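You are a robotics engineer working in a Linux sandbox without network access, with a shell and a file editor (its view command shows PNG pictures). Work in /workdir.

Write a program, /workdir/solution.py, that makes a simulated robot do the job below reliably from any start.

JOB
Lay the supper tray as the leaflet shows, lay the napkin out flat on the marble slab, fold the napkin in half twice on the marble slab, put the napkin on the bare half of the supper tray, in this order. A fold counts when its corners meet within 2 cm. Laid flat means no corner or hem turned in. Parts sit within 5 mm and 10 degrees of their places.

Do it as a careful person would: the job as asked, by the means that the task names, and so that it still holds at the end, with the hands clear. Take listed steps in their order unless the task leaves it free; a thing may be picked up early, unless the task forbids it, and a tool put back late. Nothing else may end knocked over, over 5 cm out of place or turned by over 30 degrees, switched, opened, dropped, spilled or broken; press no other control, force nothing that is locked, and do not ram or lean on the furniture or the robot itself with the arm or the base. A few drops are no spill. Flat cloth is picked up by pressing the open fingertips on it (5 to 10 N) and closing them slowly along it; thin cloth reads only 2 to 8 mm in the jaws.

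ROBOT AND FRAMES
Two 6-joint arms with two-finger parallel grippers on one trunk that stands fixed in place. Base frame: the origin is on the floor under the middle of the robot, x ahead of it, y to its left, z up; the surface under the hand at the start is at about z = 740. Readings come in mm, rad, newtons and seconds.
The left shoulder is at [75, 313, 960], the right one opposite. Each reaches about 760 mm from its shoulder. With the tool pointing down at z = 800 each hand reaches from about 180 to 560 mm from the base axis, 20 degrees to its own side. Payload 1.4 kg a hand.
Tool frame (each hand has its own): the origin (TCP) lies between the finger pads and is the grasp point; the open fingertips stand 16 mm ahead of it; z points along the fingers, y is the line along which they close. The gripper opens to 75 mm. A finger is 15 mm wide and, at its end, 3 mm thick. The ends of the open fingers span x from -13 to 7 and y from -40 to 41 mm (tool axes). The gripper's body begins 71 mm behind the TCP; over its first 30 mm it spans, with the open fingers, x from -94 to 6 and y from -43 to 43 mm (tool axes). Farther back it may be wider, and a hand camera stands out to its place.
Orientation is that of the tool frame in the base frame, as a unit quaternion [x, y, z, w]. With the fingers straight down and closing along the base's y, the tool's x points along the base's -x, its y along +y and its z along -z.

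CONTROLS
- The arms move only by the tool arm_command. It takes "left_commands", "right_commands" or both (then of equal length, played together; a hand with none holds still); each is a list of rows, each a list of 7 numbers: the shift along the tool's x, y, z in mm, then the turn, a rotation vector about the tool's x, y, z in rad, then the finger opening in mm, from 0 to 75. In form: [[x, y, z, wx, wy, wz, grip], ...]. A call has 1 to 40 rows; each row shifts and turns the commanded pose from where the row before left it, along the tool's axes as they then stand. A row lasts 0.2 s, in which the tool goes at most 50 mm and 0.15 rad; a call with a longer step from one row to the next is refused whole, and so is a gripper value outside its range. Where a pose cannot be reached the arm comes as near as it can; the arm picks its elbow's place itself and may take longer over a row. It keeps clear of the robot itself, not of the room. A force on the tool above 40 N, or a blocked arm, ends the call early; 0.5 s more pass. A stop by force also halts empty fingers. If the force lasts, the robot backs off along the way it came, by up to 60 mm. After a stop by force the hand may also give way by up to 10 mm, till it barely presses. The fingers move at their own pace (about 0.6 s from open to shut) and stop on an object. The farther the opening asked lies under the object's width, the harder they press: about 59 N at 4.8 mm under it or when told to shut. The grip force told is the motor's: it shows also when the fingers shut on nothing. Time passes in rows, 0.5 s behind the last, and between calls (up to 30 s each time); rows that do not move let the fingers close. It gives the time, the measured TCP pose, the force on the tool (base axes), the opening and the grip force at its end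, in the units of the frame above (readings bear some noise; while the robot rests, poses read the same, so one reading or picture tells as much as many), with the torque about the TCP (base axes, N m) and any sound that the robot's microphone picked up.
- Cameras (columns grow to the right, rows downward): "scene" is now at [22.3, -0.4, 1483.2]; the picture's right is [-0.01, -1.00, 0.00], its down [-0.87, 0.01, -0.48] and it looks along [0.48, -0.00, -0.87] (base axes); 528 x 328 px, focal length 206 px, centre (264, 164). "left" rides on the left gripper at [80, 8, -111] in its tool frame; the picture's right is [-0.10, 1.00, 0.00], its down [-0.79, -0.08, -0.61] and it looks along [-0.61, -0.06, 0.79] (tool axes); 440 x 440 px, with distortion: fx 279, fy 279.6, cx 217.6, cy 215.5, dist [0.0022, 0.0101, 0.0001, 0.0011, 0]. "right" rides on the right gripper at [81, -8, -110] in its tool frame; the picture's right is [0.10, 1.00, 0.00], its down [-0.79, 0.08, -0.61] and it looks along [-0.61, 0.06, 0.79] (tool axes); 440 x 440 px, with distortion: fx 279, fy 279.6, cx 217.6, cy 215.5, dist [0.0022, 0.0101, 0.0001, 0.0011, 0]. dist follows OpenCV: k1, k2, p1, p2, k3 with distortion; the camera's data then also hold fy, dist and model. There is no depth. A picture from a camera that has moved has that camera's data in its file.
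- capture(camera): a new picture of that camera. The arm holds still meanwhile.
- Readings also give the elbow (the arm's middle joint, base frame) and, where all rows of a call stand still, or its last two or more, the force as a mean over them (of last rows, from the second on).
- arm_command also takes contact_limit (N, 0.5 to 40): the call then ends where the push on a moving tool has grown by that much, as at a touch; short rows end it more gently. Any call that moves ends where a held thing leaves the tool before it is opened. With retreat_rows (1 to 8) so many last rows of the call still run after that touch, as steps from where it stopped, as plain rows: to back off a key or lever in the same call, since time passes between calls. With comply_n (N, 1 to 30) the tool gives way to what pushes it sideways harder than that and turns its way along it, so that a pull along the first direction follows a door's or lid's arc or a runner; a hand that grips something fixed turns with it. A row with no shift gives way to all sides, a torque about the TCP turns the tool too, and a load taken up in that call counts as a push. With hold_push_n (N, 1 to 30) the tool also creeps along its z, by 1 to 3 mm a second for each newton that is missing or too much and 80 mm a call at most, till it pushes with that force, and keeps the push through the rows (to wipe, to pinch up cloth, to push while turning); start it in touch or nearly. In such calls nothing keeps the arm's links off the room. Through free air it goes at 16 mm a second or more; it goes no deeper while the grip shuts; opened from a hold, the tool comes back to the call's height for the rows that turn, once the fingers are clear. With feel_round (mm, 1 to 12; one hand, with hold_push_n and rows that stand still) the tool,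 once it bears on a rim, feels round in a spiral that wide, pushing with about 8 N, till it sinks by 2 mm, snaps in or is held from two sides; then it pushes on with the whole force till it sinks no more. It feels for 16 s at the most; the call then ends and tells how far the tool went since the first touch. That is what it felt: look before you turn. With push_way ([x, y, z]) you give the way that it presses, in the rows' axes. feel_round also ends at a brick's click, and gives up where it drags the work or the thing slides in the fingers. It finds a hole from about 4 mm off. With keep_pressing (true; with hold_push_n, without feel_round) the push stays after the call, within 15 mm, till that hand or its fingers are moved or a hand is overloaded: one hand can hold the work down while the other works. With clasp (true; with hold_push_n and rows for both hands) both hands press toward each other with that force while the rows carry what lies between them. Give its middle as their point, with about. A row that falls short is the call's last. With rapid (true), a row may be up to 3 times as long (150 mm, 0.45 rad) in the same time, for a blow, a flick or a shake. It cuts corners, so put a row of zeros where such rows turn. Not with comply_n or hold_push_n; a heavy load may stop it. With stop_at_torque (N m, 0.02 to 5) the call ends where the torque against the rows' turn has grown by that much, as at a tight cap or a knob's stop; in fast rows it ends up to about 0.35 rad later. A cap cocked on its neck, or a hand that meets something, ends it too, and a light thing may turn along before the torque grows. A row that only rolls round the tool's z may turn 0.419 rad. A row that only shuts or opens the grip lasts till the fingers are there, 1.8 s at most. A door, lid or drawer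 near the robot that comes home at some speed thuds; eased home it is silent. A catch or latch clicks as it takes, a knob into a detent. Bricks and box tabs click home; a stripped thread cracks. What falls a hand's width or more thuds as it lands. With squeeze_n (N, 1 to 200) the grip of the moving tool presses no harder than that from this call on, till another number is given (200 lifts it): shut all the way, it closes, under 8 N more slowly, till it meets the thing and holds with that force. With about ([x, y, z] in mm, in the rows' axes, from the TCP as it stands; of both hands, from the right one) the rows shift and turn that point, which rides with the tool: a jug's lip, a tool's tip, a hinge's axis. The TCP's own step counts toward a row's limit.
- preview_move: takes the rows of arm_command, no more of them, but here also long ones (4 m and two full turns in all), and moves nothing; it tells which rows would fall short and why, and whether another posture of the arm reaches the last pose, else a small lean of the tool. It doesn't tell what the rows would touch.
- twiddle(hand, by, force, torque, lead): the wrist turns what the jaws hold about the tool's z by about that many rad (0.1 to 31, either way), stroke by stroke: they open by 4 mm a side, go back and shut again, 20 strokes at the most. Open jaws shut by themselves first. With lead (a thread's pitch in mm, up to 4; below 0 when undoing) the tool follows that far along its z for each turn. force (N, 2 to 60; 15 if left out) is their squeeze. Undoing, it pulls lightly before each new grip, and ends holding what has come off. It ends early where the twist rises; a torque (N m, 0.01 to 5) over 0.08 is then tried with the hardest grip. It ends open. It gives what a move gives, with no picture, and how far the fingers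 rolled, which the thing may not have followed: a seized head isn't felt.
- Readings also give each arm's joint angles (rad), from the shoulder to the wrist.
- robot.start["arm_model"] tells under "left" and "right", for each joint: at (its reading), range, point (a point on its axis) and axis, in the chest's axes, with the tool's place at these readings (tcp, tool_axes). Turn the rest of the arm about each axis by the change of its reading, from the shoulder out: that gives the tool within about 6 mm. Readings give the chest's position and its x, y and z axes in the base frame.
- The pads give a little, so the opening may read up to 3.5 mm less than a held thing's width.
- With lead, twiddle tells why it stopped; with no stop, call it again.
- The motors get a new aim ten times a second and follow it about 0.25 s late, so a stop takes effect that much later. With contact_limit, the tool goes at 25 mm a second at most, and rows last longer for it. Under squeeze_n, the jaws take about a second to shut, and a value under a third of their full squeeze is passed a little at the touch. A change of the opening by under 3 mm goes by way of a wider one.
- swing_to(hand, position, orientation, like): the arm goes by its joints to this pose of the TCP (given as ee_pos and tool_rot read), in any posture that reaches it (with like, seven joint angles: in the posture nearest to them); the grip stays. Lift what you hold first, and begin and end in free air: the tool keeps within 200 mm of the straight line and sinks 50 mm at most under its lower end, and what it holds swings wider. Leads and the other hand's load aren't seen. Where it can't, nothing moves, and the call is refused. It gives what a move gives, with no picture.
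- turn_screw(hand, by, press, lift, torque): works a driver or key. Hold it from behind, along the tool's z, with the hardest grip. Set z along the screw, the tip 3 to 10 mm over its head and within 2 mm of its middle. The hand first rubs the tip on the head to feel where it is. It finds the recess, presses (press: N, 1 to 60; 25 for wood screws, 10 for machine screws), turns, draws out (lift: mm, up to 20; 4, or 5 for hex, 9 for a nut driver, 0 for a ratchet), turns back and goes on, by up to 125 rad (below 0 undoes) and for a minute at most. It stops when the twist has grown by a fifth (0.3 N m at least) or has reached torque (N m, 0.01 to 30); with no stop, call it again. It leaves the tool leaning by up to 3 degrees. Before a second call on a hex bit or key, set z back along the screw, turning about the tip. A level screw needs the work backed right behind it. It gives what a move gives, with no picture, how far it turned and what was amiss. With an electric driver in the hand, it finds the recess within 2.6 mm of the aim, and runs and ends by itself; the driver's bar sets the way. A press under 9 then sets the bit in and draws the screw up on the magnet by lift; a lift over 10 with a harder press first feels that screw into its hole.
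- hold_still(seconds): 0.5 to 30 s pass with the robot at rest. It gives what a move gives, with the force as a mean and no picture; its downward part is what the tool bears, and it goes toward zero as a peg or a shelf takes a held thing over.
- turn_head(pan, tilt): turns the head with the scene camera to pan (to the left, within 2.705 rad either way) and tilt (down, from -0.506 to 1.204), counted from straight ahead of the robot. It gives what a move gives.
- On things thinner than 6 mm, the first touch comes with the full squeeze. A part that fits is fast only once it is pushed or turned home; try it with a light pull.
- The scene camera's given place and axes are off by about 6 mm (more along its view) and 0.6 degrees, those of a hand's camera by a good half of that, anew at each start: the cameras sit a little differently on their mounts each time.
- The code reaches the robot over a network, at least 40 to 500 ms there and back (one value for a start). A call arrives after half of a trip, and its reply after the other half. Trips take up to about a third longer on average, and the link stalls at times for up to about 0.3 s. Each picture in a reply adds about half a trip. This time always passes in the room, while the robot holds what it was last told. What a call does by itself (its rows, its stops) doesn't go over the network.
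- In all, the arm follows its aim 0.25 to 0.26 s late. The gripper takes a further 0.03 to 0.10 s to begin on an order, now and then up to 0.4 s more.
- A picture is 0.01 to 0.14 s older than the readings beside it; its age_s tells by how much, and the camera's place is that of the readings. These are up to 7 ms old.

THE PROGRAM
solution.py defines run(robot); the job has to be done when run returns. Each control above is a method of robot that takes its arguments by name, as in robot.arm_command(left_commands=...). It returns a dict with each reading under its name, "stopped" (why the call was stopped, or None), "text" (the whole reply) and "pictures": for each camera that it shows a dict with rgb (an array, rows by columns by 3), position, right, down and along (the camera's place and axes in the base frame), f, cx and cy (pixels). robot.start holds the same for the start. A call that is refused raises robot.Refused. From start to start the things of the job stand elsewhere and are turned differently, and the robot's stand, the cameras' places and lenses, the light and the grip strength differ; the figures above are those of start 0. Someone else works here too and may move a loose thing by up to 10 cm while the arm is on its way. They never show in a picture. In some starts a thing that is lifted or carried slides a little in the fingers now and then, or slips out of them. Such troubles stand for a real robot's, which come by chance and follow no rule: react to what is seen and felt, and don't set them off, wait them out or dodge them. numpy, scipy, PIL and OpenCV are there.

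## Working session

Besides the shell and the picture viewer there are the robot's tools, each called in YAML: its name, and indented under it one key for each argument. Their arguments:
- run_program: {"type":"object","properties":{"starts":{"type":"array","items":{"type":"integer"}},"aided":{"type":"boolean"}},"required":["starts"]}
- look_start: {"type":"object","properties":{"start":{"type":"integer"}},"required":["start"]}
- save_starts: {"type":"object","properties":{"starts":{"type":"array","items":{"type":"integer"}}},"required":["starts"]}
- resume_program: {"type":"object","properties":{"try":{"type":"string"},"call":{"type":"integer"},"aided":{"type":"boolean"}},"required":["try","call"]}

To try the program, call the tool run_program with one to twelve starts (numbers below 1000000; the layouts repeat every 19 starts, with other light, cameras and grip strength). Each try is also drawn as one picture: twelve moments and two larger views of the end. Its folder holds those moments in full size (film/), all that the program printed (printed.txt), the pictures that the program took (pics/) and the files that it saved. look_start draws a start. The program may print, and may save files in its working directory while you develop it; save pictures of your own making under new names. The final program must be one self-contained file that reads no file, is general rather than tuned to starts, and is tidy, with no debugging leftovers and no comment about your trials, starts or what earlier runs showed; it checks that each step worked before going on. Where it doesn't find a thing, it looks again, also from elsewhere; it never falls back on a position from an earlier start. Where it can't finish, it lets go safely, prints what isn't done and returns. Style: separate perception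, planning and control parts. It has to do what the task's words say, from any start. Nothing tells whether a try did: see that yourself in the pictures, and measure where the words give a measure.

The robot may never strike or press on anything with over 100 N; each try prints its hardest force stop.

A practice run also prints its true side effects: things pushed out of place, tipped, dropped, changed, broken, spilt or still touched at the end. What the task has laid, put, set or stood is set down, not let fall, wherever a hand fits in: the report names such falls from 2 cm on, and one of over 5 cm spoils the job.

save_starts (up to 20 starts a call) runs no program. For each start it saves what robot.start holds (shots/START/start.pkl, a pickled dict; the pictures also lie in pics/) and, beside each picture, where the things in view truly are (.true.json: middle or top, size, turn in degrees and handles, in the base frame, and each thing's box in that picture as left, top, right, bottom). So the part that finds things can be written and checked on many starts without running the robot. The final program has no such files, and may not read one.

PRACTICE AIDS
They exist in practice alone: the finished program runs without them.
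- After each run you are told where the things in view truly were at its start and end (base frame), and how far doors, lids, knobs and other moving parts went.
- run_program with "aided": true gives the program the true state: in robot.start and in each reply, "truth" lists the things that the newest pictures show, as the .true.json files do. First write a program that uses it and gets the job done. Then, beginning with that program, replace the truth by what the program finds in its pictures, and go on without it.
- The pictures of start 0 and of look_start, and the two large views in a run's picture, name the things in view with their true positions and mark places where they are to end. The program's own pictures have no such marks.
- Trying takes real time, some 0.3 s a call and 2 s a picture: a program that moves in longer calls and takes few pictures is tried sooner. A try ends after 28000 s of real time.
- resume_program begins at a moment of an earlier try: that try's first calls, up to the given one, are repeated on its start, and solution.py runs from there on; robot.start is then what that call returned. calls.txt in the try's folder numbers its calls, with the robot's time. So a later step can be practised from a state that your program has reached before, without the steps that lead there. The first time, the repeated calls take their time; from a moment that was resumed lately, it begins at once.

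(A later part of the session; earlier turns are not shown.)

```bash
cd /workdir && cat dev/p3_napkin.py dev/p5_clothplan.py dev/p7_hands.py
```

```text
# ======================================================================================
# Perception: the napkin
# ======================================================================================

NAPKIN_SIDE = 288.0
CHECKS, CHECK_PITCH = 12, 23.3      # whole dark checks along a side, and their spacing


class Napkin:
    """The napkin's outline from above, and its four outermost corners, anticlockwise from the near right one."""

    def __init__(self, views, middle, tray):
        grid = Grid(middle - 260, middle + 260)
        points = grid.points(middle[2] + 3)
        red, self.seen = mosaic(views, points, lambda view: view.redness)
        red = self.seen * (red - np.median(red[self.seen & (np.abs(red) < 0.12)]))
        cloth = np.uint8(red > np.where(tray.distance(points) < 14, 0.55, 0.1)) & cv2.dilate(np.uint8(red > 0.6), disc(22))
        cloth = cv2.morphologyEx(cv2.erode(cloth, disc(1)), cv2.MORPH_CLOSE, disc(12))
        outlines = cv2.findContours(cloth, cv2.RETR_EXTERNAL, cv2.CHAIN_APPROX_NONE)[0]
        outline = max(outlines, key=cv2.contourArea, default=None)
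        if outline is None or cv2.contourArea(outline) < 5000:
            raise Trouble("the napkin is not in view")
        self.grid, self.area, self.pattern = grid, cv2.contourArea(outline), blur(cloth_shade(red), 1.5)
        self.outline = at_height(grid.place(outline[:, 0]), TABLE_Z)
        self.hull = at_height(grid.place(cv2.convexHull(outline)[:, 0]), TABLE_Z)
        self.corners = widest_four(self.hull)
        self.middle = self.corners.mean(0)
        self.weave = Weave(grid, red, self.frame())

    def box(self):
        return Box((self.hull.min(0) + self.hull.max(0)) / 2, np.ptp(self.hull, axis=0) / 2 + [-10, -10, 55])

    def edge(self, start, end, low, high):
        """A point and the direction of the outline between low and high mm along the way from start to end."""
        ahead = unit(end - start)
        inward = np.cross(UP, ahead) * np.sign(np.cross(ahead, self.middle - start)[2])
        along, across = (self.outline - start) @ ahead, (self.outline - start) @ inward
        stops = np.linspace(low, high, 24)
        depth = np.array([across[np.abs(along - stop) < 4].min(initial=99) for stop in stops])
        slope = np.median((depth[12:] - depth[:12]) / (stops[12] - stops[0]))
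        return start + np.median(depth - slope * stops) * inward, unit(ahead + slope * inward)

    def frame(self):
        """Where the corners would be if the four sides ran straight on."""
        sides = zip(self.corners, np.roll(self.corners, -1, 0))
        lines = [self.edge(a, b, 0.08 * norm(b - a), 0.92 * norm(b - a)) for a, b in sides]
        return np.array([crossing(*lines[k - 1], *lines[k]) for k in range(4)])

    def hem_point(self, corner, toward, distance):
        """The point of the edge at that distance from a corner, and the way inward there."""
        if self.weave.is_whole():
            return self.weave.hem_point(corner, toward, distance)
        start, end, other = self.corners[[corner, toward, (2 * corner - toward) % 4]]
        point, ahead = self.edge(start, end, max(distance - 25, 4), distance + 35)
        meeting = crossing(point, ahead, *self.edge(start, other, 4, 40))
        inward = np.cross(UP, ahead) * np.sign(np.cross(end - start, self.middle - start)[2])
        return point + (distance + np.clip((meeting - point) @ ahead, -6, 6)) * ahead, inward

    def dents(self):
        """How far the outline stays from each corner of the weave, and from each of its hems."""
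        rim = np.array([[self.weave.place(at) for at in row] for row in np.linspace(self.weave.corners, np.roll(self.weave.corners, -1, 0), 13)])
        gaps = norm(rim[:, :, None] - self.outline).min(-1)
        return gaps[0], gaps[2:-2].max(0)

    def sides(self):
        frame = self.frame()
        return norm(np.roll(frame, -1, 0) - frame)

    def is_spread(self):
        return self.weave.is_whole() and self.dents()[1].max() < 16

    def still_lies(self, view, corner):
        """Whether the view shows cloth where that corner lay."""
        patch = self.frame()[corner] + 30 * unit(self.middle - self.frame()[corner])
        red, seen = mosaic([view], Grid(patch - 20, patch + 20, 2).points(), lambda view: view.redness)
        return seen.mean() > 0.3 and (red[seen] > 0.5).mean() > 0.1

    def motion(self, view, ahead, spin, shift):
        """Renews the turn and shift that the cloth ahead of a hand has made, by its checks and its edge."""
        points = self.grid.points(TABLE_Z + 3)[::4, ::4].reshape(-1, 3)
        hull = np.float32(self.hull[:, :2])
        points = points[[cv2.pointPolygonTest(hull, tuple(point[:2]), True) > -32 for point in points]]
        now = points @ spin.T + shift
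        red, seen = mosaic([view], now, lambda view: view.redness)
        seen &= ((now - view.tool[0] - view.tool[1] @ TIPS) @ ahead > 12) & (norm(now - view.place) < 1.9 * (view.place[2] - TABLE_Z))
        if seen.sum() < 60:
            return spin, shift
        plain = np.median(view.redness[(view.clear > 0) & (np.abs(view.redness) < 0.12)])
        some = np.flatnonzero(seen)[np.linspace(0, seen.sum() - 1, 600).astype(int)]
        places, values = points[some], cloth_shade(red[some] - plain)
        pivot, best = places.mean(0), np.zeros(3)

        def misfit(tried):
            before = (places - pivot - at_height(tried, 0)[:, None]) @ about(UP, tried[:, 2]) + pivot
            unlikely = 0.02 * ((tried / np.r_[14 + 18 * np.abs(ahead[:2]), 0.1]) ** 2).sum(1)
            return np.abs(sample(self.pattern, self.grid.pixel(before)) - values).mean(1) + unlikely

        for steps, count in (([3, 3, 0.03], 11), ([0.6, 0.6, 0.007], 4)):
            tried = best + np.array(combinations(*[np.arange(-n, n + 1) for n in (count, count, 4)])).T * steps
            best = tried[np.concatenate([misfit(part) for part in np.array_split(tried, 16)]).argmin()]
        more = about(UP, best[2])
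        return spin @ more, shift + spin @ (pivot + at_height(best, 0) - more @ pivot)


class Weave:
    """The whole dark checks of the top layer, numbered away from the robot and to the left."""

    def __init__(self, grid, red, frame):
        soft = blur(np.minimum(red, 0.7), 3)
        points = at_height(grid.place(np.argwhere((soft == cv2.dilate(soft, disc(7))) & (soft > 0.42))[:, ::-1]), TABLE_Z)
        if not len(points):
            raise Trouble("the napkin's checks are not in view")
        ways = CHECK_PITCH * unit([frame[1] + frame[2] - frame[0] - frame[3], frame[2] + frame[3] - frame[0] - frame[1]])
        reached = [norm(points - frame.mean(0)).argmin()]
        numbers = [np.zeros(2)]
        for check, number in zip(reached, numbers):
            for step in np.vstack([np.eye(2), -np.eye(2)]):
                misses = norm(points - points[check] - step @ ways)
                if misses.min() < 6 and misses.argmin() not in reached:
                    reached.append(misses.argmin())
                    numbers.append(number + step)
        self.points, self.numbers = points[reached], np.array(numbers)
        self.numbers -= [max(range(1 - CHECKS, 1), key=lambda first: ((line >= first) & (line < first + CHECKS)).sum())
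                         for line in self.numbers.T]
        self.count = ((self.numbers >= 0) & (self.numbers < CHECKS)).all(1).sum()
        (near, far), (right, left) = [self.hems(grid, soft, axis) for axis in (0, 1)]
        self.corners = np.array([[near, right], [far, right], [far, left], [near, left]])

    def hems(self, grid, soft, axis):
        """The numbers of two opposite hems: one lies half a pitch out, the other runs through a further row of checks."""
        low, high = [sample(soft, grid.pixel([self.place(np.roll([row, along], axis)) for along in range(CHECKS)])).mean()
                     for row in (-0.85, CHECKS - 0.15)]
        return (-0.95, CHECKS - 0.5) if low > high else (-0.5, CHECKS - 0.05)

    def is_whole(self):
        return self.count > CHECKS * (CHECKS - 1) + 4

    def place(self, number):
        """Where the cloth at these numbers would lie if it ran on flat from the inner checks nearby."""
        offsets = self.numbers - number
        far = norm(offsets) + 9 * ((self.numbers < 1) | (self.numbers > CHECKS - 2)).any(1)
        weights = np.exp(-(far - far.min()) ** 2 / 8)[:, None]
        return np.linalg.lstsq(np.c_[offsets, 1 + 0 * far] * weights, self.points * weights, rcond=None)[0][2]

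    def hem_point(self, corner, toward, distance):
        along = unit(self.corners[toward] - self.corners[corner])
        point, further = [self.place(self.corners[corner] + along * (distance / CHECK_PITCH + more)) for more in (0, 3)]
        return point, np.cross(UP, unit(further - point)) * (1 if toward == (corner + 1) % 4 else -1)


def agreeing(motions, points, across):
    """Motions seen at several points; one that is a whole check off to the side is brought in line with the smaller."""
    drifts = np.array([(spin @ point + shift - point) @ across for point, (spin, shift) in zip(points, motions)])
    least = drifts[np.abs(drifts).argmin()]
    return [(spin, shift + (abs(drift - least) > 11) * (least - drift) * across) for drift, (spin, shift) in zip(drifts, motions)]


def cloth_shade(redness):
    """0 on the marble, 0.4 on the napkin's pink stripes and 1 on its dark checks."""
    return np.interp(redness, [0.03, 0.14, 0.7], [0, 0.4, 1])


def crossing(first, first_way, second, second_way):
    sine = np.cross(first_way, second_way)[2]
    return first + first_way * np.cross(second - first, second_way)[2] / (sine if abs(sine) > 0.05 else np.inf)


def widest_four(hull):
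    """The four points of a convex outline that span the largest area."""
    height = np.cross((hull[None] - hull[:, None])[:, :, None], (hull[None] - hull[:, None])[:, None])[..., 2]
    a, c = np.unravel_index((height.max(2) - height.min(2)).argmax(), height.shape[:2])
    corners = hull[[a, height[a, c].argmin(), c, height[a, c].argmax()]]
    return np.roll(corners, -corners.sum(1).argmin(), 0)


# ======================================================================================
# Planning: hands on the cloth
# ======================================================================================

PINCH_OPENING = 40.0


def pinch_track(opening=PINCH_OPENING, slide=13.0, dip=0.5):
    """A track has rows of: the hand's way ahead, its rise, the lean that lowers the hind finger, and the opening."""
    return np.array([[0, 0, dip / opening, opening], [slide, 0, dip / opening, 0]])


PRESS = np.array([[0, 12, 0, 66], [0, 0, 0, 66.0]])
STROKE = np.array([[0, 0, 0.05, 0], [9, 0, 0.05, 10], [45, 0, 0.05, 70]])
SCOOP = np.array([[0, 0, 0.03, 0], [11, 0, 0.03, 17], [21, 6, 0.3, 38], [31, 6, 0.22, 55], [41, 1, 0.04, 73]])


def touch_options(model, point, ahead, later, track, solids, weight):
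    """Costs and motor angles (hovering, just above, along the track) of the ways to touch at a point, best first.

    The fingers are to move along ahead. later is a place where they must be able to move along another heading,
    and that heading."""
    pleat = heading(ahead) + np.pi / 2
    yaw, tilt = combinations(pleat + np.radians(np.arange(-180, 180, 7.5)), np.radians(np.arange(-20, 50, 5.0)))
    stops = np.vstack([track[0], track[0], track, track[-1]])
    stops[[0, 1, -1], 1] += 14
    axes = about(way(pleat + wrap(yaw - pleat, np.pi))[:, None], -stops[:, 2]) @ tool_axes(yaw, tilt)[:, None]
    places = point + stops[:, :2] @ [ahead, UP] - axes @ TIPS
    places[:, 0] -= 52 * axes[:, 0, :, 2]
    q, good = model.solve(places, axes)
    cost = np.abs(tilt) + tilt ** 2 + 0.15 * q[:, 1, 5] ** 2 + weight * np.abs(wrap(yaw - pleat, np.pi))
    if later is not None:
        roll = wrap(yaw + later[1] - heading(ahead) - model.kin.bearing(later[0]))
        cost = cost + 4 * np.maximum(np.abs(roll) - 1.85, 0)
    q, cost = q[good.all(1), :-1], cost[good.all(1)]
    room = np.min([arm_clearance(model, q[:, k], opening, solids) for k, opening in enumerate(stops[:-1, 3])], 0)
    order = np.argsort(np.where(room > 3, cost, np.inf))[:(room > 3).sum()]
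    return cost[order], q[order]


def best_together(models, options):
    """The cheapest of each arm's options such that the arms stay well apart; None if there is none."""
    if not all(len(cost) for cost, _ in options):
        return None
    if len(models) == 1:
        return [options[0][1][0]]
    coarse = np.r_[0, 1, 28:30, 30:39:2, 39:42, 44:55]
    (first, radii), (second, _) = [model.balls(q[:150], PINCH_OPENING, False) for model, (_, q) in zip(models, options)]
    first, second, radii = first[..., coarse, :], second[..., coarse, :], radii[coarse]
    costs = options[0][0][:150, None] + options[1][0][:150]
    order, best, choice = np.argsort(costs, axis=None), np.inf, None
    for start in range(0, len(order), 300):
        a, b = np.unravel_index(order[start:start + 300], costs.shape)
        if costs[a[0], b[0]] >= best:
            break
        spare = gap_between(first[a], radii, second[b], radii).min(1) - ARM_GAP
        total = costs[a, b] + np.where(spare > 6, np.maximum(30 - spare, 0) / 60, np.inf)
        if total.min() < best:
            best, choice = total.min(), [options[0][1][a[total.argmin()]], options[1][1][b[total.argmin()]]]
    return choice


def plan_touches(models, wishes, track, solids, weight=3.0):
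    """Each arm's motor angles, and the openings, for wishes of a point, a way ahead and a later need."""
    found = best_together(models, [touch_options(model, *wish, track, solids, weight) for model, wish in zip(models, wishes)])
    if not found:
        raise Trouble("the napkin can't be reached there")
    return found, track[:, 3]


def plan_carry(models, starts, stations, solids, step):
    """Paths that take the fingertips through stations (a point and wanted axes for each hand), leaning as needed."""
    twist, lean, aside = combinations(np.radians([-90, -60, -40, -25, -12, 0, 12, 25, 40, 60, 90]),
                                      np.radians(np.arange(-36, 79, 6)), np.radians([-30, -15, 0, 15, 30]))
    paths = [[q] for q in starts]
    for station in stations:
        options = []
        for model, path, (point, wanted) in zip(models, paths, station):
            place, before = model.pose(path[-1])
            bearing = model.kin.bearing(point)
            axes = about(way(bearing), aside) @ about(way(bearing - np.pi / 2), lean) @ about(UP, twist) @ wanted
            spin = turn_vector(before.T @ axes)
            share = np.array([[1 / 3], [2 / 3], [1.0]])
            axes = before @ turn(spin[:, None] * share)
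            tips = place + before @ TIPS
            q, good = model.solve(tips + (point - tips) * share - axes @ TIPS, axes)
            cost = 1.3 * np.abs(twist) + 0.6 * np.hypot(lean, aside) + 0.3 * norm(spin) + 2 * np.maximum(0.75 - q[:, -1, 2], 0)
            q, cost = q[good.all(1)], cost[good.all(1)]
            cost = cost + np.where(arm_clearance(model, q, PINCH_OPENING, solids).min(1) > 4, 0, np.inf)
            order = np.argsort(cost)[:np.isfinite(cost).sum()]
            options.append((cost[order], q[order]))
        found = best_together(models, options)
        if not found:
            raise Trouble(f"the napkin can't be carried to {np.round(station[0][0])}" + str([len(c) for c, _ in options]))
        ends = [q[-1] for q in found]
        lines = [np.array([path[-1], *straight_path(model, path[-1], [model.pose(end)], step)])
                 for model, path, end in zip(models, paths, ends)]
        for path, line in zip(paths, lines):
            path += list(resample(line, np.arange(len(line)), max(map(len, lines)))[1:])
    return [path[1:] for path in paths]


# ======================================================================================
# Control: both arms among the things on the table
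# ======================================================================================

class Hands:
    """Both arms; they keep clear of each other and of the solids."""

    LOW_THINGS = Box([400, 0, TABLE_Z], [900, 1500, 40])    # a hand that travels stays above this

    def __init__(self, robot):
        self.robot = robot
        self.both = self.left, self.right = [Arm(robot, "left"), Arm(robot, "right")]
        self.solids = []

    def other(self, arm):
        return self.right if arm is self.left else self.left

    def obstacles(self, arms):
        return [*self.solids, *[arm_solid(a.model, a.q, a.opening) for a in self.both if a not in arms]]

    def room(self, arm, opening, alone=False):
        solids = [self.LOW_THINGS, *self.obstacles(self.both if alone else [arm])]
        return lambda q: arm_clearance(arm.model, q, opening, solids, arm.load)

    def travel(self, arm, q, grip=None, step=40, make_way=True):
        """Goes to motor angles through free air; the other arm makes way if it must."""
        opening = max(arm.opening, grip or 0)
        for _ in range(3):
            try:
                path = free_path(arm.model, arm.aim, q, self.room(arm, opening), step)
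            except Trouble:
                if not make_way:
                    raise
                self.park(self.other(arm))
                path = free_path(arm.model, arm.aim, q, self.room(arm, opening), step)
            if arm.follow(path, grip):
                return arm.learn()
            if arm.stopped:
                break
        raise Trouble("an arm was stopped on its way")

    def polar(self, arm, bearing, radius, z, roll=0, tilt=0):
        """Motor angles for a pose given from the arm's own base, in degrees."""
        bearing, roll, tilt = np.radians([bearing, roll, tilt])
        q, _ = arm.model.solve(at_height(arm.model.kin.base + radius * way(bearing), z), tool_axes(bearing + roll, tilt))
        return np.clip(q, arm.model.kin.low, arm.model.kin.high)

    def park(self, arm):
        q = self.polar(arm, 45 if arm is self.left else -20, 280, 975)
        if np.abs(q - arm.aim).max() > 0.02:
            self.travel(arm, q, make_way=False)

    def look_at(self, arm, points, distance, grip=None, most=3):
        """Pictures that together show the points."""
        unseen, views = np.ones(len(points), bool), []
        opening = arm.opening if grip is None else grip
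        example = View(self.robot.start["pictures"][arm.side], arm.model, arm.q, opening)
        while unseen.any() and len(views) < most:
            q, sees = plan_view(example, arm.aim, points, unseen, distance, self.room(arm, opening, alone=True))
            if not len(q) or not sees[0, unseen].any():
                break
            self.travel(arm, q[0], grip)
            views.append(arm.look())
            unseen &= ~sees[0]
        if not views:
            raise Trouble("a place can't be looked at")
        return views

    def nearer_first(self, point):
        return sorted(self.both, key=lambda arm: norm((point - arm.model.kin.base)[:2]))

    def look_over(self, low, high):
        """Pictures of the table within these bounds, each part by the nearer arm."""
        points, views = Grid(low, high, 50).points().reshape(-1, 3), []
        for arm, side in zip(self.both, (points[:, 1] >= 0, points[:, 1] < 0)):
            if side.any():
                self.park(self.other(arm))
                views += self.look_at(arm, points[side], 380, 0, 7)
        return views

    def look_closely(self, point, screens):
        """Two pictures of a point from different sides."""
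        views = []
        for arm in self.nearer_first(point):
            self.park(self.other(arm))
            while len(views) < 2:
                q = plan_close_view(arm.model, arm.aim, point, views, screens, self.room(arm, 75))
                if not len(q):
                    break
                self.travel(arm, q[0], 75)
                views.append(arm.look())
            if views:
                return views
        raise Trouble("a place can't be looked at")

    @staticmethod
    def move_straight(arm, pose, step):
        if not arm.follow(straight_path(arm.model, arm.aim, [pose], step)):
            raise Trouble("a hand was stopped")

    def shift(self, arms, offset, step):
        if not drive({arm: arm.line(offset, step) for arm in arms}):
            raise Trouble("a hand was stopped")

    def carry(self, arms, stations, step, grips=None):
        """Takes the fingertips through stations: a point and wanted axes for each hand."""
        paths = plan_carry([a.model for a in arms], [a.aim for a in arms], stations, self.obstacles(arms), step)
        if not drive(dict(zip(arms, paths)), grips):
            raise Trouble("the napkin slipped, or a hand was stopped")

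    def glide(self, arms, offsets, step, grips=None):
        self.carry(arms, [[(arm.tips() + offset, arm.axes()) for arm in arms] for offset in offsets], step, grips)

    def plan_touches(self, arms, wishes, track, weight=3.0):
        return plan_touches([arm.model for arm in arms], wishes, track, self.obstacles(self.both), weight)

    def rub(self, arms, plan, force):
        """Presses the fingertips down and takes them along a planned track."""
        stops, openings = plan
        grips = np.linspace(openings[0], openings[-1], int((np.ptp(openings) or 40) / 4.5) + 3)
        self.travel(arms[0], stops[0][0], grips[0])
        if len(arms) == 2:
            try:
                self.travel(arms[1], stops[1][0], grips[0], make_way=False)
            except Trouble:
                self.travel(arms[1], stops[1][0], grips[0])
                self.travel(arms[0], stops[0][0], grips[0], make_way=False)
        if not drive({arm: np.linspace(q[0], q[1], 4)[1:] for arm, q in zip(arms, stops)}):
            raise Trouble("a hand was stopped")
        commands = {}
        for arm, q in zip(arms, stops):
            arm.settle(1.5, 2)
            down = arm.leading(np.linspace(q[1], q[2], 4)[1:])[:-2]
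            along = arm.pressing(resample(q[2:], np.abs(openings - openings[0]) + np.arange(len(openings)) / 99, len(grips)), force)
            commands[arm] = down + [(down[-1] + along[0]) / 2] + along[:1] * 2 + along + along[-1:] * 3 + [q[-1]]
        drive(commands, np.r_[[grips[0]] * 6, grips], lead=False)

    def pinch(self, arms, plan, force=8.0):
        """Gives where the fingertips hold the cloth, and their axes."""
        self.rub(arms, plan, force)
        self.shift(arms, 12 * UP, 6)
        if not all(arm.holds() for arm in arms):
            raise Trouble("the fingers closed on nothing")
        return at_height([arm.tips() for arm in arms], TABLE_Z), [arm.axes() for arm in arms]

    def let_go(self, arms, ahead, height=9.0, length=40.0, pull=0.0):
        """Pulls on, opens and sweeps the held hem forward with the hind finger, so that it falls flat."""
        held = [(at_height(arm.tips(), TABLE_Z + height + 13 * abs(arm.axes()[2, 1])), arm.axes()) for arm in arms]
        for distances, grips in (([15], [0] * int(pull / 4) + [7, 14, 20, 26]), ([26, length], 26)):
            for arm in arms:
                arm.settle(2.5, 2)
            self.carry(arms, [[(point + (pull + d) * ahead, axes) for point, axes in held] for d in distances], 4, grips)
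        self.glide(arms, [25 * UP, 60 * UP - 25 * ahead], 12)

    def let_slip(self, arms, ahead, nudge=0.0):
        """Opens while the hind finger stays where it is, and rises so that the held hem is tipped forward."""
        plog('landed', tp(arms), round(arms[0].axes()[2, 1], 2))  #D
        lean = abs(arms[0].axes()[2, 1])
        self.glide(arms, [(15 + nudge) * ahead + 15 * lean * UP], 3, [6, 12, 18, 24, 30])
        plog('opened')  #D
        clear = 20 * lean ** 3 * ahead
        self.glide(arms, [clear + 4 * ahead + 14 * (1 - lean ** 3) * UP, clear + 16 * ahead + 30 * UP, clear + 55 * UP], 8)
        plog('risen')  #D

    def smooth(self, arms, wishes, track=STROKE):
        """One fingertip pins the cloth while the other strokes away from it and lays over what stands up."""
        self.rub(arms, self.plan_touches(arms, [(*wish, None) for wish in wishes], track, 6), 5)
        self.glide(arms, [20 * UP, 55 * UP - 20 * wishes[0][1]], 12)
```

```bash
cd /workdir && cat dev/p6_control.py dev/x_base.py dev/devlog.py dev/st.py dev/f1.py dev/sv.py
```

```text
# ======================================================================================
# Control: one arm
# ======================================================================================

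class Arm:
    """Moves one arm along paths of motor angles, making up for the joints' friction."""

    STIFFNESS = np.array([80.0, 80, 80, 12, 10, 10])    # N m per rad

    def __init__(self, robot, side):
        self.robot, self.side, self.model = robot, side, ArmModel(robot.start, side)
        self.wear = np.ones(6)      # this arm's friction as a share of the usual one
        self.q, self.lag, self.sense = self.model.kin.at, np.zeros(6), np.zeros(6)
        self.commanded, self.grip, self.load, self.weight = None, 75.0, None, 0.0
        self.read(robot.start)
        self.aim = self.q

    def read(self, reply, path=()):
        for q in [*path, np.array(reply[f"{self.side}_joint angles"])[JOINTS]]:
            self.lag, self.q = np.clip(self.lag + q - self.q, -ArmModel.BACKLASH, ArmModel.BACKLASH), q
        self.opening = reply[f"{self.side}_opening"]
        self.force = np.array(reply.get(f"{self.side}_mean force", reply[f"{self.side}_wrist_force"]))
        self.stopped = reply.get("stopped")

    def pose(self):
        return self.model.pose(self.q - self.lag)

    def tips(self):
        """Where the fingertips are meant to be."""
        place, axes = self.model.pose(self.aim)
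        return place + axes @ TIPS

    def holds(self):
        return self.grip == 0 and self.opening > 0.4

    def miss(self):
        return self.pose()[0] - self.model.pose(self.aim)[0]

    def axes(self):
        return self.model.pose(self.aim)[1]

    def line(self, offset, step):
        place, axes = self.model.pose(self.aim)
        return straight_path(self.model, self.aim, [(place + offset, axes)], step)

    def trailing(self, q):
        """How far each joint trails its command by friction, and how far it sags; both grow with the reach."""
        place, axes, points, joint_axes = self.model.kin.chain(q)
        links = np.diff([*points[1:4], place + axes @ [-35, 0, -110]], axis=0)
        levers = np.r_[1, links @ way(self.model.kin.bearing(points[3])) / 300]
        friction = [0.45, levers @ [0.78, 1.06, 0.46, 0.77], levers @ [0.44, 0, 0.76, 0.4], 1.24, 1.17, 0.98]
        sag = np.radians([0, levers @ [0.3, 0.2, -0.16, -0.42], 0.2, 0, 0, 0])
        sag += np.cross(joint_axes, (place - points) / 1000) @ (-self.weight * UP) / self.STIFFNESS
        return self.wear * np.radians(np.maximum(friction, 0.4)), sag

    def pressing(self, path, force):
        """Commands under which the fingertips slide along a path and press down with that force."""
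        commands, moved = [], np.zeros(6)
        for before, q in zip([path[0], *path], path):
            place, axes, points, joint_axes = self.model.chain(q)
            bend = np.cross(joint_axes, (place + axes @ TIPS - points) / 1000) @ (-force * UP) / self.STIFFNESS
            friction, moved = self.trailing(q)[0], np.clip(moved + (q - before) / 0.006, -2, 2)
            sense = np.clip(np.clip(2 * bend / friction, -1, 1) * [0, 1, 1, 1, 1, 0] + moved, -1, 1)
            commands.append(q + bend + 0.75 * sense * friction)
        return commands

    def look(self):
        picture = self.robot.capture(camera=self.side)["pictures"][self.side]
        return View(picture, self.model, self.q - self.lag, self.opening)

    def sync(self):
        """Sets the commanded pose, which is unknown at the start and after a stop, to the measured one."""
        kin = self.model.kin
        self.aim = np.clip(self.q, kin.low, kin.high)
        place, axes = self.commanded = kin.pose(self.aim)
        try:
            self.read(self.robot.swing_to(hand=self.side, position=place.tolist(),
                                          orientation=Rotation.from_matrix(axes).as_quat().tolist(),
                                          like=np.insert(self.aim, 2, 0.0).tolist()))
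            return True
        except self.robot.Refused:
            return False

    def rows(self, commands, grips):
        rows = []
        for q, grip in zip(commands, grips):
            (start, start_axes), (end, end_axes) = self.commanded, self.model.kin.pose(q)
            spin = turn_vector(start_axes.T @ end_axes)
            count = int(max(np.linalg.norm(end - start) / 49, np.linalg.norm(spin) / 0.147)) + 1
            for step in range(count):
                shift = (start_axes @ turn(spin * step / count)).T @ (end - start) / count
                rows.append([*shift.tolist(), *(spin / count).tolist(), float(grip)])
            self.commanded = end, end_axes
        return rows

    def leading(self, path):
        """Commands for a path: each joint's command leads by its friction, and rests at the end."""
        commands, self.sense = [], np.zeros(6)
        for before, q in zip([self.q - self.lag, *path], path):
            self.sense = np.clip(self.sense + (q - before) / 0.003, -1, 1)
            friction, sag = self.trailing(q)
            commands.append(q - sag + self.sense * (0.92 * friction + ArmModel.BACKLASH))
        return commands + [commands[-1], path[-1] - sag]

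    def learn(self):
        """After a move through free air: what the joints fell short by tells of their friction."""
        short = self.sense * (self.aim - self.q + self.lag) / self.trailing(self.q)[0] - 0.08 * np.abs(self.sense)
        self.wear = np.clip(self.wear + 0.06 * np.clip(short, -0.3, 0.3), 0.6, 1.5)

    def send(self, commands, grips=None, **options):
        return drive({self: commands}, grips, lead=False, **options)

    def set_grip(self, openings):
        """Moves the fingers through these openings while the arm stands still."""
        self.grip = float(openings[-1])
        self.read(self.robot.arm_command(**{f"{self.side}_commands": [[0.0] * 6 + [float(o)] for o in openings]}))
        if self.stopped:
            self.commanded, self.aim = None, self.q

    def follow(self, path, grips=None, **options):
        return drive({self: path}, grips, **options)

    def settle(self, tolerance=1.2, tries=4):
        """Nudges the joints until the hand is at its aim."""
        self.nudge(lambda q: self.aim if norm(self.miss()) > tolerance else None, tries)

    def steer(self, point, goal):
        """Nudges the wrist alone until a point, given in the tool's axes, is right above the goal."""
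        def wanted(q):
            place, axes, points, joint_axes = self.model.chain(q)
            place = place + axes @ point
            turns = np.linalg.solve(np.cross(joint_axes, place - points)[3:5, :2].T, (goal - place)[:2])
            return q + np.r_[0, 0, 0, np.clip(turns, -0.04, 0.04), 0] if norm((goal - place)[:2]) > 0.7 else None

        self.nudge(wanted, 5)
        self.aim = self.q - self.lag

    def nudge(self, wanted, tries):
        """Gives the joints short pushes toward wanted(q), harder ones where they stick, until that is None."""
        lead, (friction, sag), aim = np.full(6, 0.85), self.trailing(self.aim), self.aim
        for _ in range(tries):
            before, goal = self.q, wanted(self.q - self.lag)
            if goal is None:
                break
            miss = goal - self.q + self.lag
            side = np.sign(miss) * (np.abs(miss) > [0.0012, 0.0012, 0.0015, 0.0015, 0.002, 0.008])
            self.send([goal - sag + side * (lead * friction + ArmModel.BACKLASH)] * 2 + [goal - sag])
            self.aim, left = aim, (goal - self.q + self.lag) * side
            lead = np.clip(lead + np.where(np.abs(self.q - before) < 0.0012, 0.17 * np.abs(side), left / friction), 0.3, 2)


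def drive(paths, grips=None, lead=True, **options):
    """Plays equally long paths on one arm or both; tells whether they ran to their end."""
    rows, known = {}, {}
    for arm, path in paths.items():
        known[arm] = arm.commanded is not None or arm.sync()
        commands = np.clip(arm.leading(path) if lead else path, arm.model.kin.low, arm.model.kin.high)
        openings = np.atleast_1d(arm.grip if grips is None else grips)
        rows[arm] = arm.rows(commands, np.pad(openings, (0, len(commands) - len(openings)), "edge"))
        arm.grip, arm.aim = float(openings[-1]), path[-1]
    length = max(map(len, rows.values()))
    for arm in rows:
        rows[arm] += [[0.0] * 6 + [arm.grip]] * (length - len(rows[arm]))
    done = True
    for first in range(0, length, 40):
        reply = arm.robot.arm_command(**{f"{a.side}_commands": rows[a][first:first + 40] for a in rows}, **options)
        for arm, path in paths.items():
            arm.read(reply, path[:-1] if lead else ())
            if reply["stopped"] or f"{arm.side} hand out of reach" in reply["text"]:
                arm.aim, known[arm], done = arm.q, False, False
        if not done:
            break
    for arm in paths:
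        if not known[arm]:
            arm.commanded = None
    return done

def P(*a):
    print(DEV.calls(),*a,file=open('out.txt','a'))
def begin(robot,resume=None):
    truth()
    if robot.start['time_s']<1:
        H=Hands(robot);H.table,H.views=survey(H);return H
    import pickle
    now=robot.start;Lg=pickle.load(open(f'/workdir/runs/{resume}/log.pkl','rb'));robot.start=Lg[0][2];H=Hands(robot)
    for p in robot.start['pictures'].values(): p['rgb']=cv2.imdecode(p['rgb'],1)
    for a in H.both:
        a.read(now);a.aim=a.q;a.grip=a.opening if a.opening>4 else 0.
        a.model.errors=[kw for n,kw,r in Lg if n=='note:models'][-1][a.side]['errors']
    for l in Lg[:40]: TR.update({t['name']:t for t in l[2].get('truth') or [] if t['name'] not in TR})
    return H
TR={}
def truth():
    TR.update({t['name']:t for t in DEV.truth or []});return TR
def ticket():
    import os
    for n in range(99):
        try: os.mkdir(f'/workdir/tmp/lock{n}');return n
        except FileExistsError: pass
def cors(): return np.array(truth()['napkin']['own_corners'])
def plog(*t): P(*t,cors().ravel().astype(int)-[0,0,740]*4,truth()['napkin']['lies_open'],truth()['napkin']['top_z'])
def after(cls,name,f):
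    old=getattr(cls,name)
    def new(s,*a,**k):
        r=old(s,*a,**k);f(s,r,*a);return r
    new.__name__=name;setattr(cls,name,new)
def quiet(H):
    try:
        for a,b in((H.left,20),(H.right,0)): H.travel(a,H.polar(a,b,430,1250,0,120))
    except Exception as e: P('quiet',e)
def yaw_of(x): return int(np.degrees(wrap(heading(x.axes()[:,1])-np.pi/2)))
def tp(arms): return np.array([a.tips()+a.miss()-[0,0,740] for a in arms]).ravel().round().astype(int)
def before(cls,name,f):
    old=getattr(cls,name)
    def new(s,*a,**k):
        f(s,*a);return old(s,*a,**k)
    new.__name__=name;setattr(cls,name,new)
after(Hands,'pinch',lambda s,r,arms,*a:plog('pinch',[(float(x.opening),yaw_of(x),int(np.degrees(np.arcsin(-x.pose()[1][2,0])))) for x in arms],tp(arms)))
def looked(s,r,*a):
    DEV.note('napkin',count=len(s.views),slab=a[0] if a and a[0] is not None else s.middle);plog('LOOK',round(r.area/288**2,2),r.sides().astype(int),r.weave.count,np.round(r.dents()).ravel().astype(int) if r.weave.is_whole() else '');r.true=cors()
after(NapkinWork,'look',looked)
before(Hands,'let_go',lambda s,arms,*a:plog('landed',tp(arms),[yaw_of(a) for a in arms],np.round([a.miss() for a in arms]).ravel()))
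before(Hands,'glide',lambda s,arms,o,*a:plog('swept',tp(arms)) if o[0][2]==25 else 0)
after(Hands,'smooth',lambda s,r,*a:plog('smoothed'))
def watched(N,motions,goals,arms):
    o=[]
    for g,(R,t) in zip(goals,motions):
        k=norm(N.true-g).argmin();o+=list((R@N.true[k]+t-cors()[k])[:2])
    plog('watch',np.round(o).astype(int),tp(arms))
NM=dict(cup='pudding cup',bottle='cream bottle',shaker='cinnamon shaker',spoon='pudding spoon')
def tc(item):
    t=truth()[NM[item.name]];return np.array(t['centre'])+(0 if item.stands else 28.5*way(np.radians(t['yaw'])))
def ie(item,pose): return f"err {pose[0]-tc(item)} tilt {np.degrees(np.arccos(pose[1][2,2])):.0f}/{truth()[NM[item.name]]['tilt']}"
def ts(item):
    t=truth()['supper tray'];return (tc(item)-t['centre'])@about(UP,np.radians(t['yaw']+90))+[0,0,12]-item.seat
def se(item,target): return f"seen {item.pose[0]-target[0]} true {ts(item)}"

def side(H,c):
    try:
        q=plan_close_view(H.left.model,H.left.aim,c,[],[],H.room(H.left,75));H.travel(H.left,q[0],75);H.left.look()
    except Exception as e: P('side',e)
def setup(robot,resume=None):
    H=begin(robot,resume)
    if not hasattr(H,'table'):
        T=truth();t=np.array(T['supper tray']['centre']);tb=H.table=Table.__new__(Table);B=Box
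        tb.tray=B(t,[170,115,11]);tb.slab=B(t+[15,330,-12],[200,200,0]);tb.board=B(at_height(T['serving board']['centre'],745),[135,80,5],about(UP,np.radians(T['serving board']['yaw']+90)));tb.leaflet=B(t+[350,330,120],[148,210,1],about([0,1,0],-1.1));tb.wall=B(t+[0,1125,0],[2000,200,2000]);tb.unknown=B(t-[0,830,0],[600,500,160])
    items=make_items();tray=Tray(H.table.tray,items)
    H.solids=[i.solid(tray.seat(i)) for i in items]+tray.solids()+H.table.solids()
    return H,NapkinWork(H,H.table,tray)
after(NapkinWork,'lay_flat',lambda *a:P('STAGE flat'))
def finish(H,W):
    for it in W.items: P('END',it.name,ts(it),truth()[NM[it.name]]['tilt'],truth()[NM[it.name]]['yaw'])
    quiet(H)


# ---- development wrapper
import pickle as _pk, time as _tm, traceback as _tb
class _Logged:
    def __init__(s, robot):
        s._r = robot; s.log = []; s.Refused = robot.Refused
        s.start = robot.start; s._add('start', {}, robot.start); s.truth = robot.start.get('truth')
    def _add(s, name, kw, r):
        d = dict(r); d.pop('text', None) if not r.get('stopped') and 'out of reach' not in r.get('text','') else None
        d['pictures'] = {c: dict(p, rgb=cv2.imencode('.png', np.ascontiguousarray(p['rgb']))[1]) for c, p in r.get('pictures', {}).items()}
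        s.log.append((name, kw, d))
        if r.get('truth'): s.truth = r['truth']
    def note(s, name, **kw):
        s.log.append(('note:' + name, kw, {}))
    def calls(s):
        return sum(1 for l in s.log if not l[0].startswith('note') and l[0] != 'start')
    def __getattr__(s, name):
        def call(**kw):
            r = getattr(s._r, name)(**kw); s._add(name, kw, r); return r
        return call
_run = run
def run(robot):
    np.set_printoptions(precision=1, suppress=True, linewidth=170)
    w = _Logged(robot); t = _tm.time(); globals()['DEV'] = w
    try: _run(w)
    except Exception as e: print('CRASH', repr(e)[:100]); print(_tb.format_exc(), file=open('out.txt', 'a'))
    finally:
        _pk.dump(w.log, open('log.pkl', 'wb')); print('real time', round(_tm.time() - t), 'cpu', round(_tm.process_time()), 'MB', __import__('resource').getrusage(0).ru_maxrss // 1000)
import sys,re,glob,numpy as np;sys.path.insert(0,'/workdir/dev')
from rel import lines
f=lambda v:'('+','.join(str(int(x)) for x in v)+')'
R=[]
for d in glob.glob(f'runs/{sys.argv[1]}_*'):
    L=list(lines(d));v=([int(l.split()[-1]) for k,c,l,m in L if k=='variant']+[0])[0];o=f'v{v} {d[14:]}:';flat=False
    for k,c,l,m in L:
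        if c is not None: C=c
        if k=='LOOK' and not flat: o+=' '+l.split()[-2]
        if k=='TROUBLE': o+=' !'+l.split('TROUBLE')[1].strip()[:28]
        if k=='pinch' and flat: o+=' p'+'/'.join(re.findall(r'\((.*?),',l))
        if k=='STAGE':
            s=l.split()[2]
            if s=='flat':
                flat=True;m_=C.mean(0);a=np.arctan2(*(C-m_)[:,1::-1].T)%(2*np.pi);I=np.argsort(a);o+=' z'+f(C[I,2])+'\n    '
                continue
            c=C[I]
            if s=='fold1': o+=f' F1 {f(c[1]-c[0])}{f(c[2]-c[3])}'
            else: o+=f' {s} '+''.join(f(c[i,:2]-c[0,:2]) for i in(1,2,3))+f'={np.linalg.norm(c[:,None]-c,axis=2).max():.0f}'
    R.append((v,o))
for v,o in sorted(R): print(o)
# f1.py NNN fold : corners and tips relative to the target corner, along the fold
import sys,glob,re,numpy as np;sys.path.insert(0,'/workdir/dev')
from rel import lines
f=lambda v:'('+','.join(str(int(round(x))) for x in v)+')'
fold=int(sys.argv[2]);R=[]
for d in glob.glob(f'runs/{sys.argv[1]}_*'):
    L=list(lines(d));v=([int(l.split()[-1]) for k,c,l,m in L if k=='variant']+[0])[0];I=None;E=[]
    for k,c,l,m in L:
        if c is not None: C=c
        if k=='STAGE' and 'flat' in l: I=np.argsort(np.arctan2(*(C-C.mean(0))[:,1::-1].T)%(2*np.pi))
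        if I is None: continue
        if k=='pinch': E.append([])
        if E and k in('pinch','watch','landed','opened','risen','smoothed'): E[-1].append((k,C[I],m,l))
    E=[e for e in E if len(e[0][2][0])==9-3*fold and any(x[0]=='opened' for x in e)]
    for e in E:
      c=[x for x in e if x[0]=='landed'][0][1]
      y=c[0]-c[3] if fold==1 else e[0][1][0]-e[0][1][3];y=y*[1,1,0]/np.linalg.norm(y[:2]);M=np.array([[y[1],-y[0],0],y,[0,0,1]]).T
      for h,(t,b) in enumerate([(1,0),(2,3)] if fold==1 else [(3,0)]):
        o=f'v{v} {d[14:]}'+'LR'[h]+' '+re.findall(r'\((.*?)\)',e[0][3])[h].replace(' ','')
        for k,c,m,l in e:
            if k=='pinch': o+=' p'+f((c[t]-m[0][3*h:3*h+3])@M)
            if k=='watch': o+=' w'+f(m[0][2*h:2*h+2])
            if k=='landed': o+=' tip'+f((m[0][3*h:3*h+3]-c[b])@M);b0=c[b]
            if k in('landed','opened','risen','smoothed'): o+=' '+k[0]+f((c[t]-c[b])@M)+(f((c[2]-c[b])@M) if fold==2 and k!='opened' else '')
            if k=='risen': o+='b'+f(((c[b]-b0)@M)[:2])
        R.append((h,v,o))
for r in sorted(R): print(r[2])
# sv.py NNN stage[:k] half_x half_y zoom cols [starts] : overviews at a stage with true corners
from cache import *
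n,st=sys.argv[1:3];hx,hy=map(int,sys.argv[3:5]);z=float(sys.argv[5]);ims=[]
for r in runs(n):
    if sys.argv[7:] and r[9:] not in sys.argv[7:]: continue
    if not os.path.exists(f'/workdir/runs/{r}/log.pkl'): continue
    A=overviews(r);fl=[o for o in A if o['stage']=='flat']
    if not fl: continue
    C=fl[0]['C'];I=np.argsort(S.heading(C-C.mean(0))%(2*np.pi));N=napkin(fl[0]);W=np.array([N.weave.place(c) for c in N.weave.corners])
    off=((W[2]-C[I[0]])+(W[0]-C[I[2]]))/2;off[2]=0
    for s in st.split(','):
        O=[o for o in A if o['stage']==s.split(':')[0]]
        if not O: continue
        o=O[int((s+':0').split(':')[1])];im=cv2.imdecode(o['rgb'],1);im=cv2.resize(top(im[260-hx:260+hx,260-hy:260+hy]),None,fx=z,fy=z,interpolation=cv2.INTER_CUBIC)
        for nm,c,col in zip('ABCD',o['C'][I],[(0,0,255),(0,160,0),(0,0,0),(255,0,255)]):
            c=c+off;e=o['eye'][0];c=e+(c-e)*(o['m'][2]+3-e[2])/(c[2]-e[2]);p=tuple(np.int32((np.array([hx,hy])-(c-o['m'])[:2])[::-1]*z).tolist());cv2.circle(im,p,2,col,-1);cv2.putText(im,nm,(p[0]+2,p[1]-2),0,.35,col)
        cv2.putText(im,r[9:],(3,im.shape[0]-4),0,.5,(0,0,255));ims.append(im)
save(ims,int(sys.argv[6]))
```

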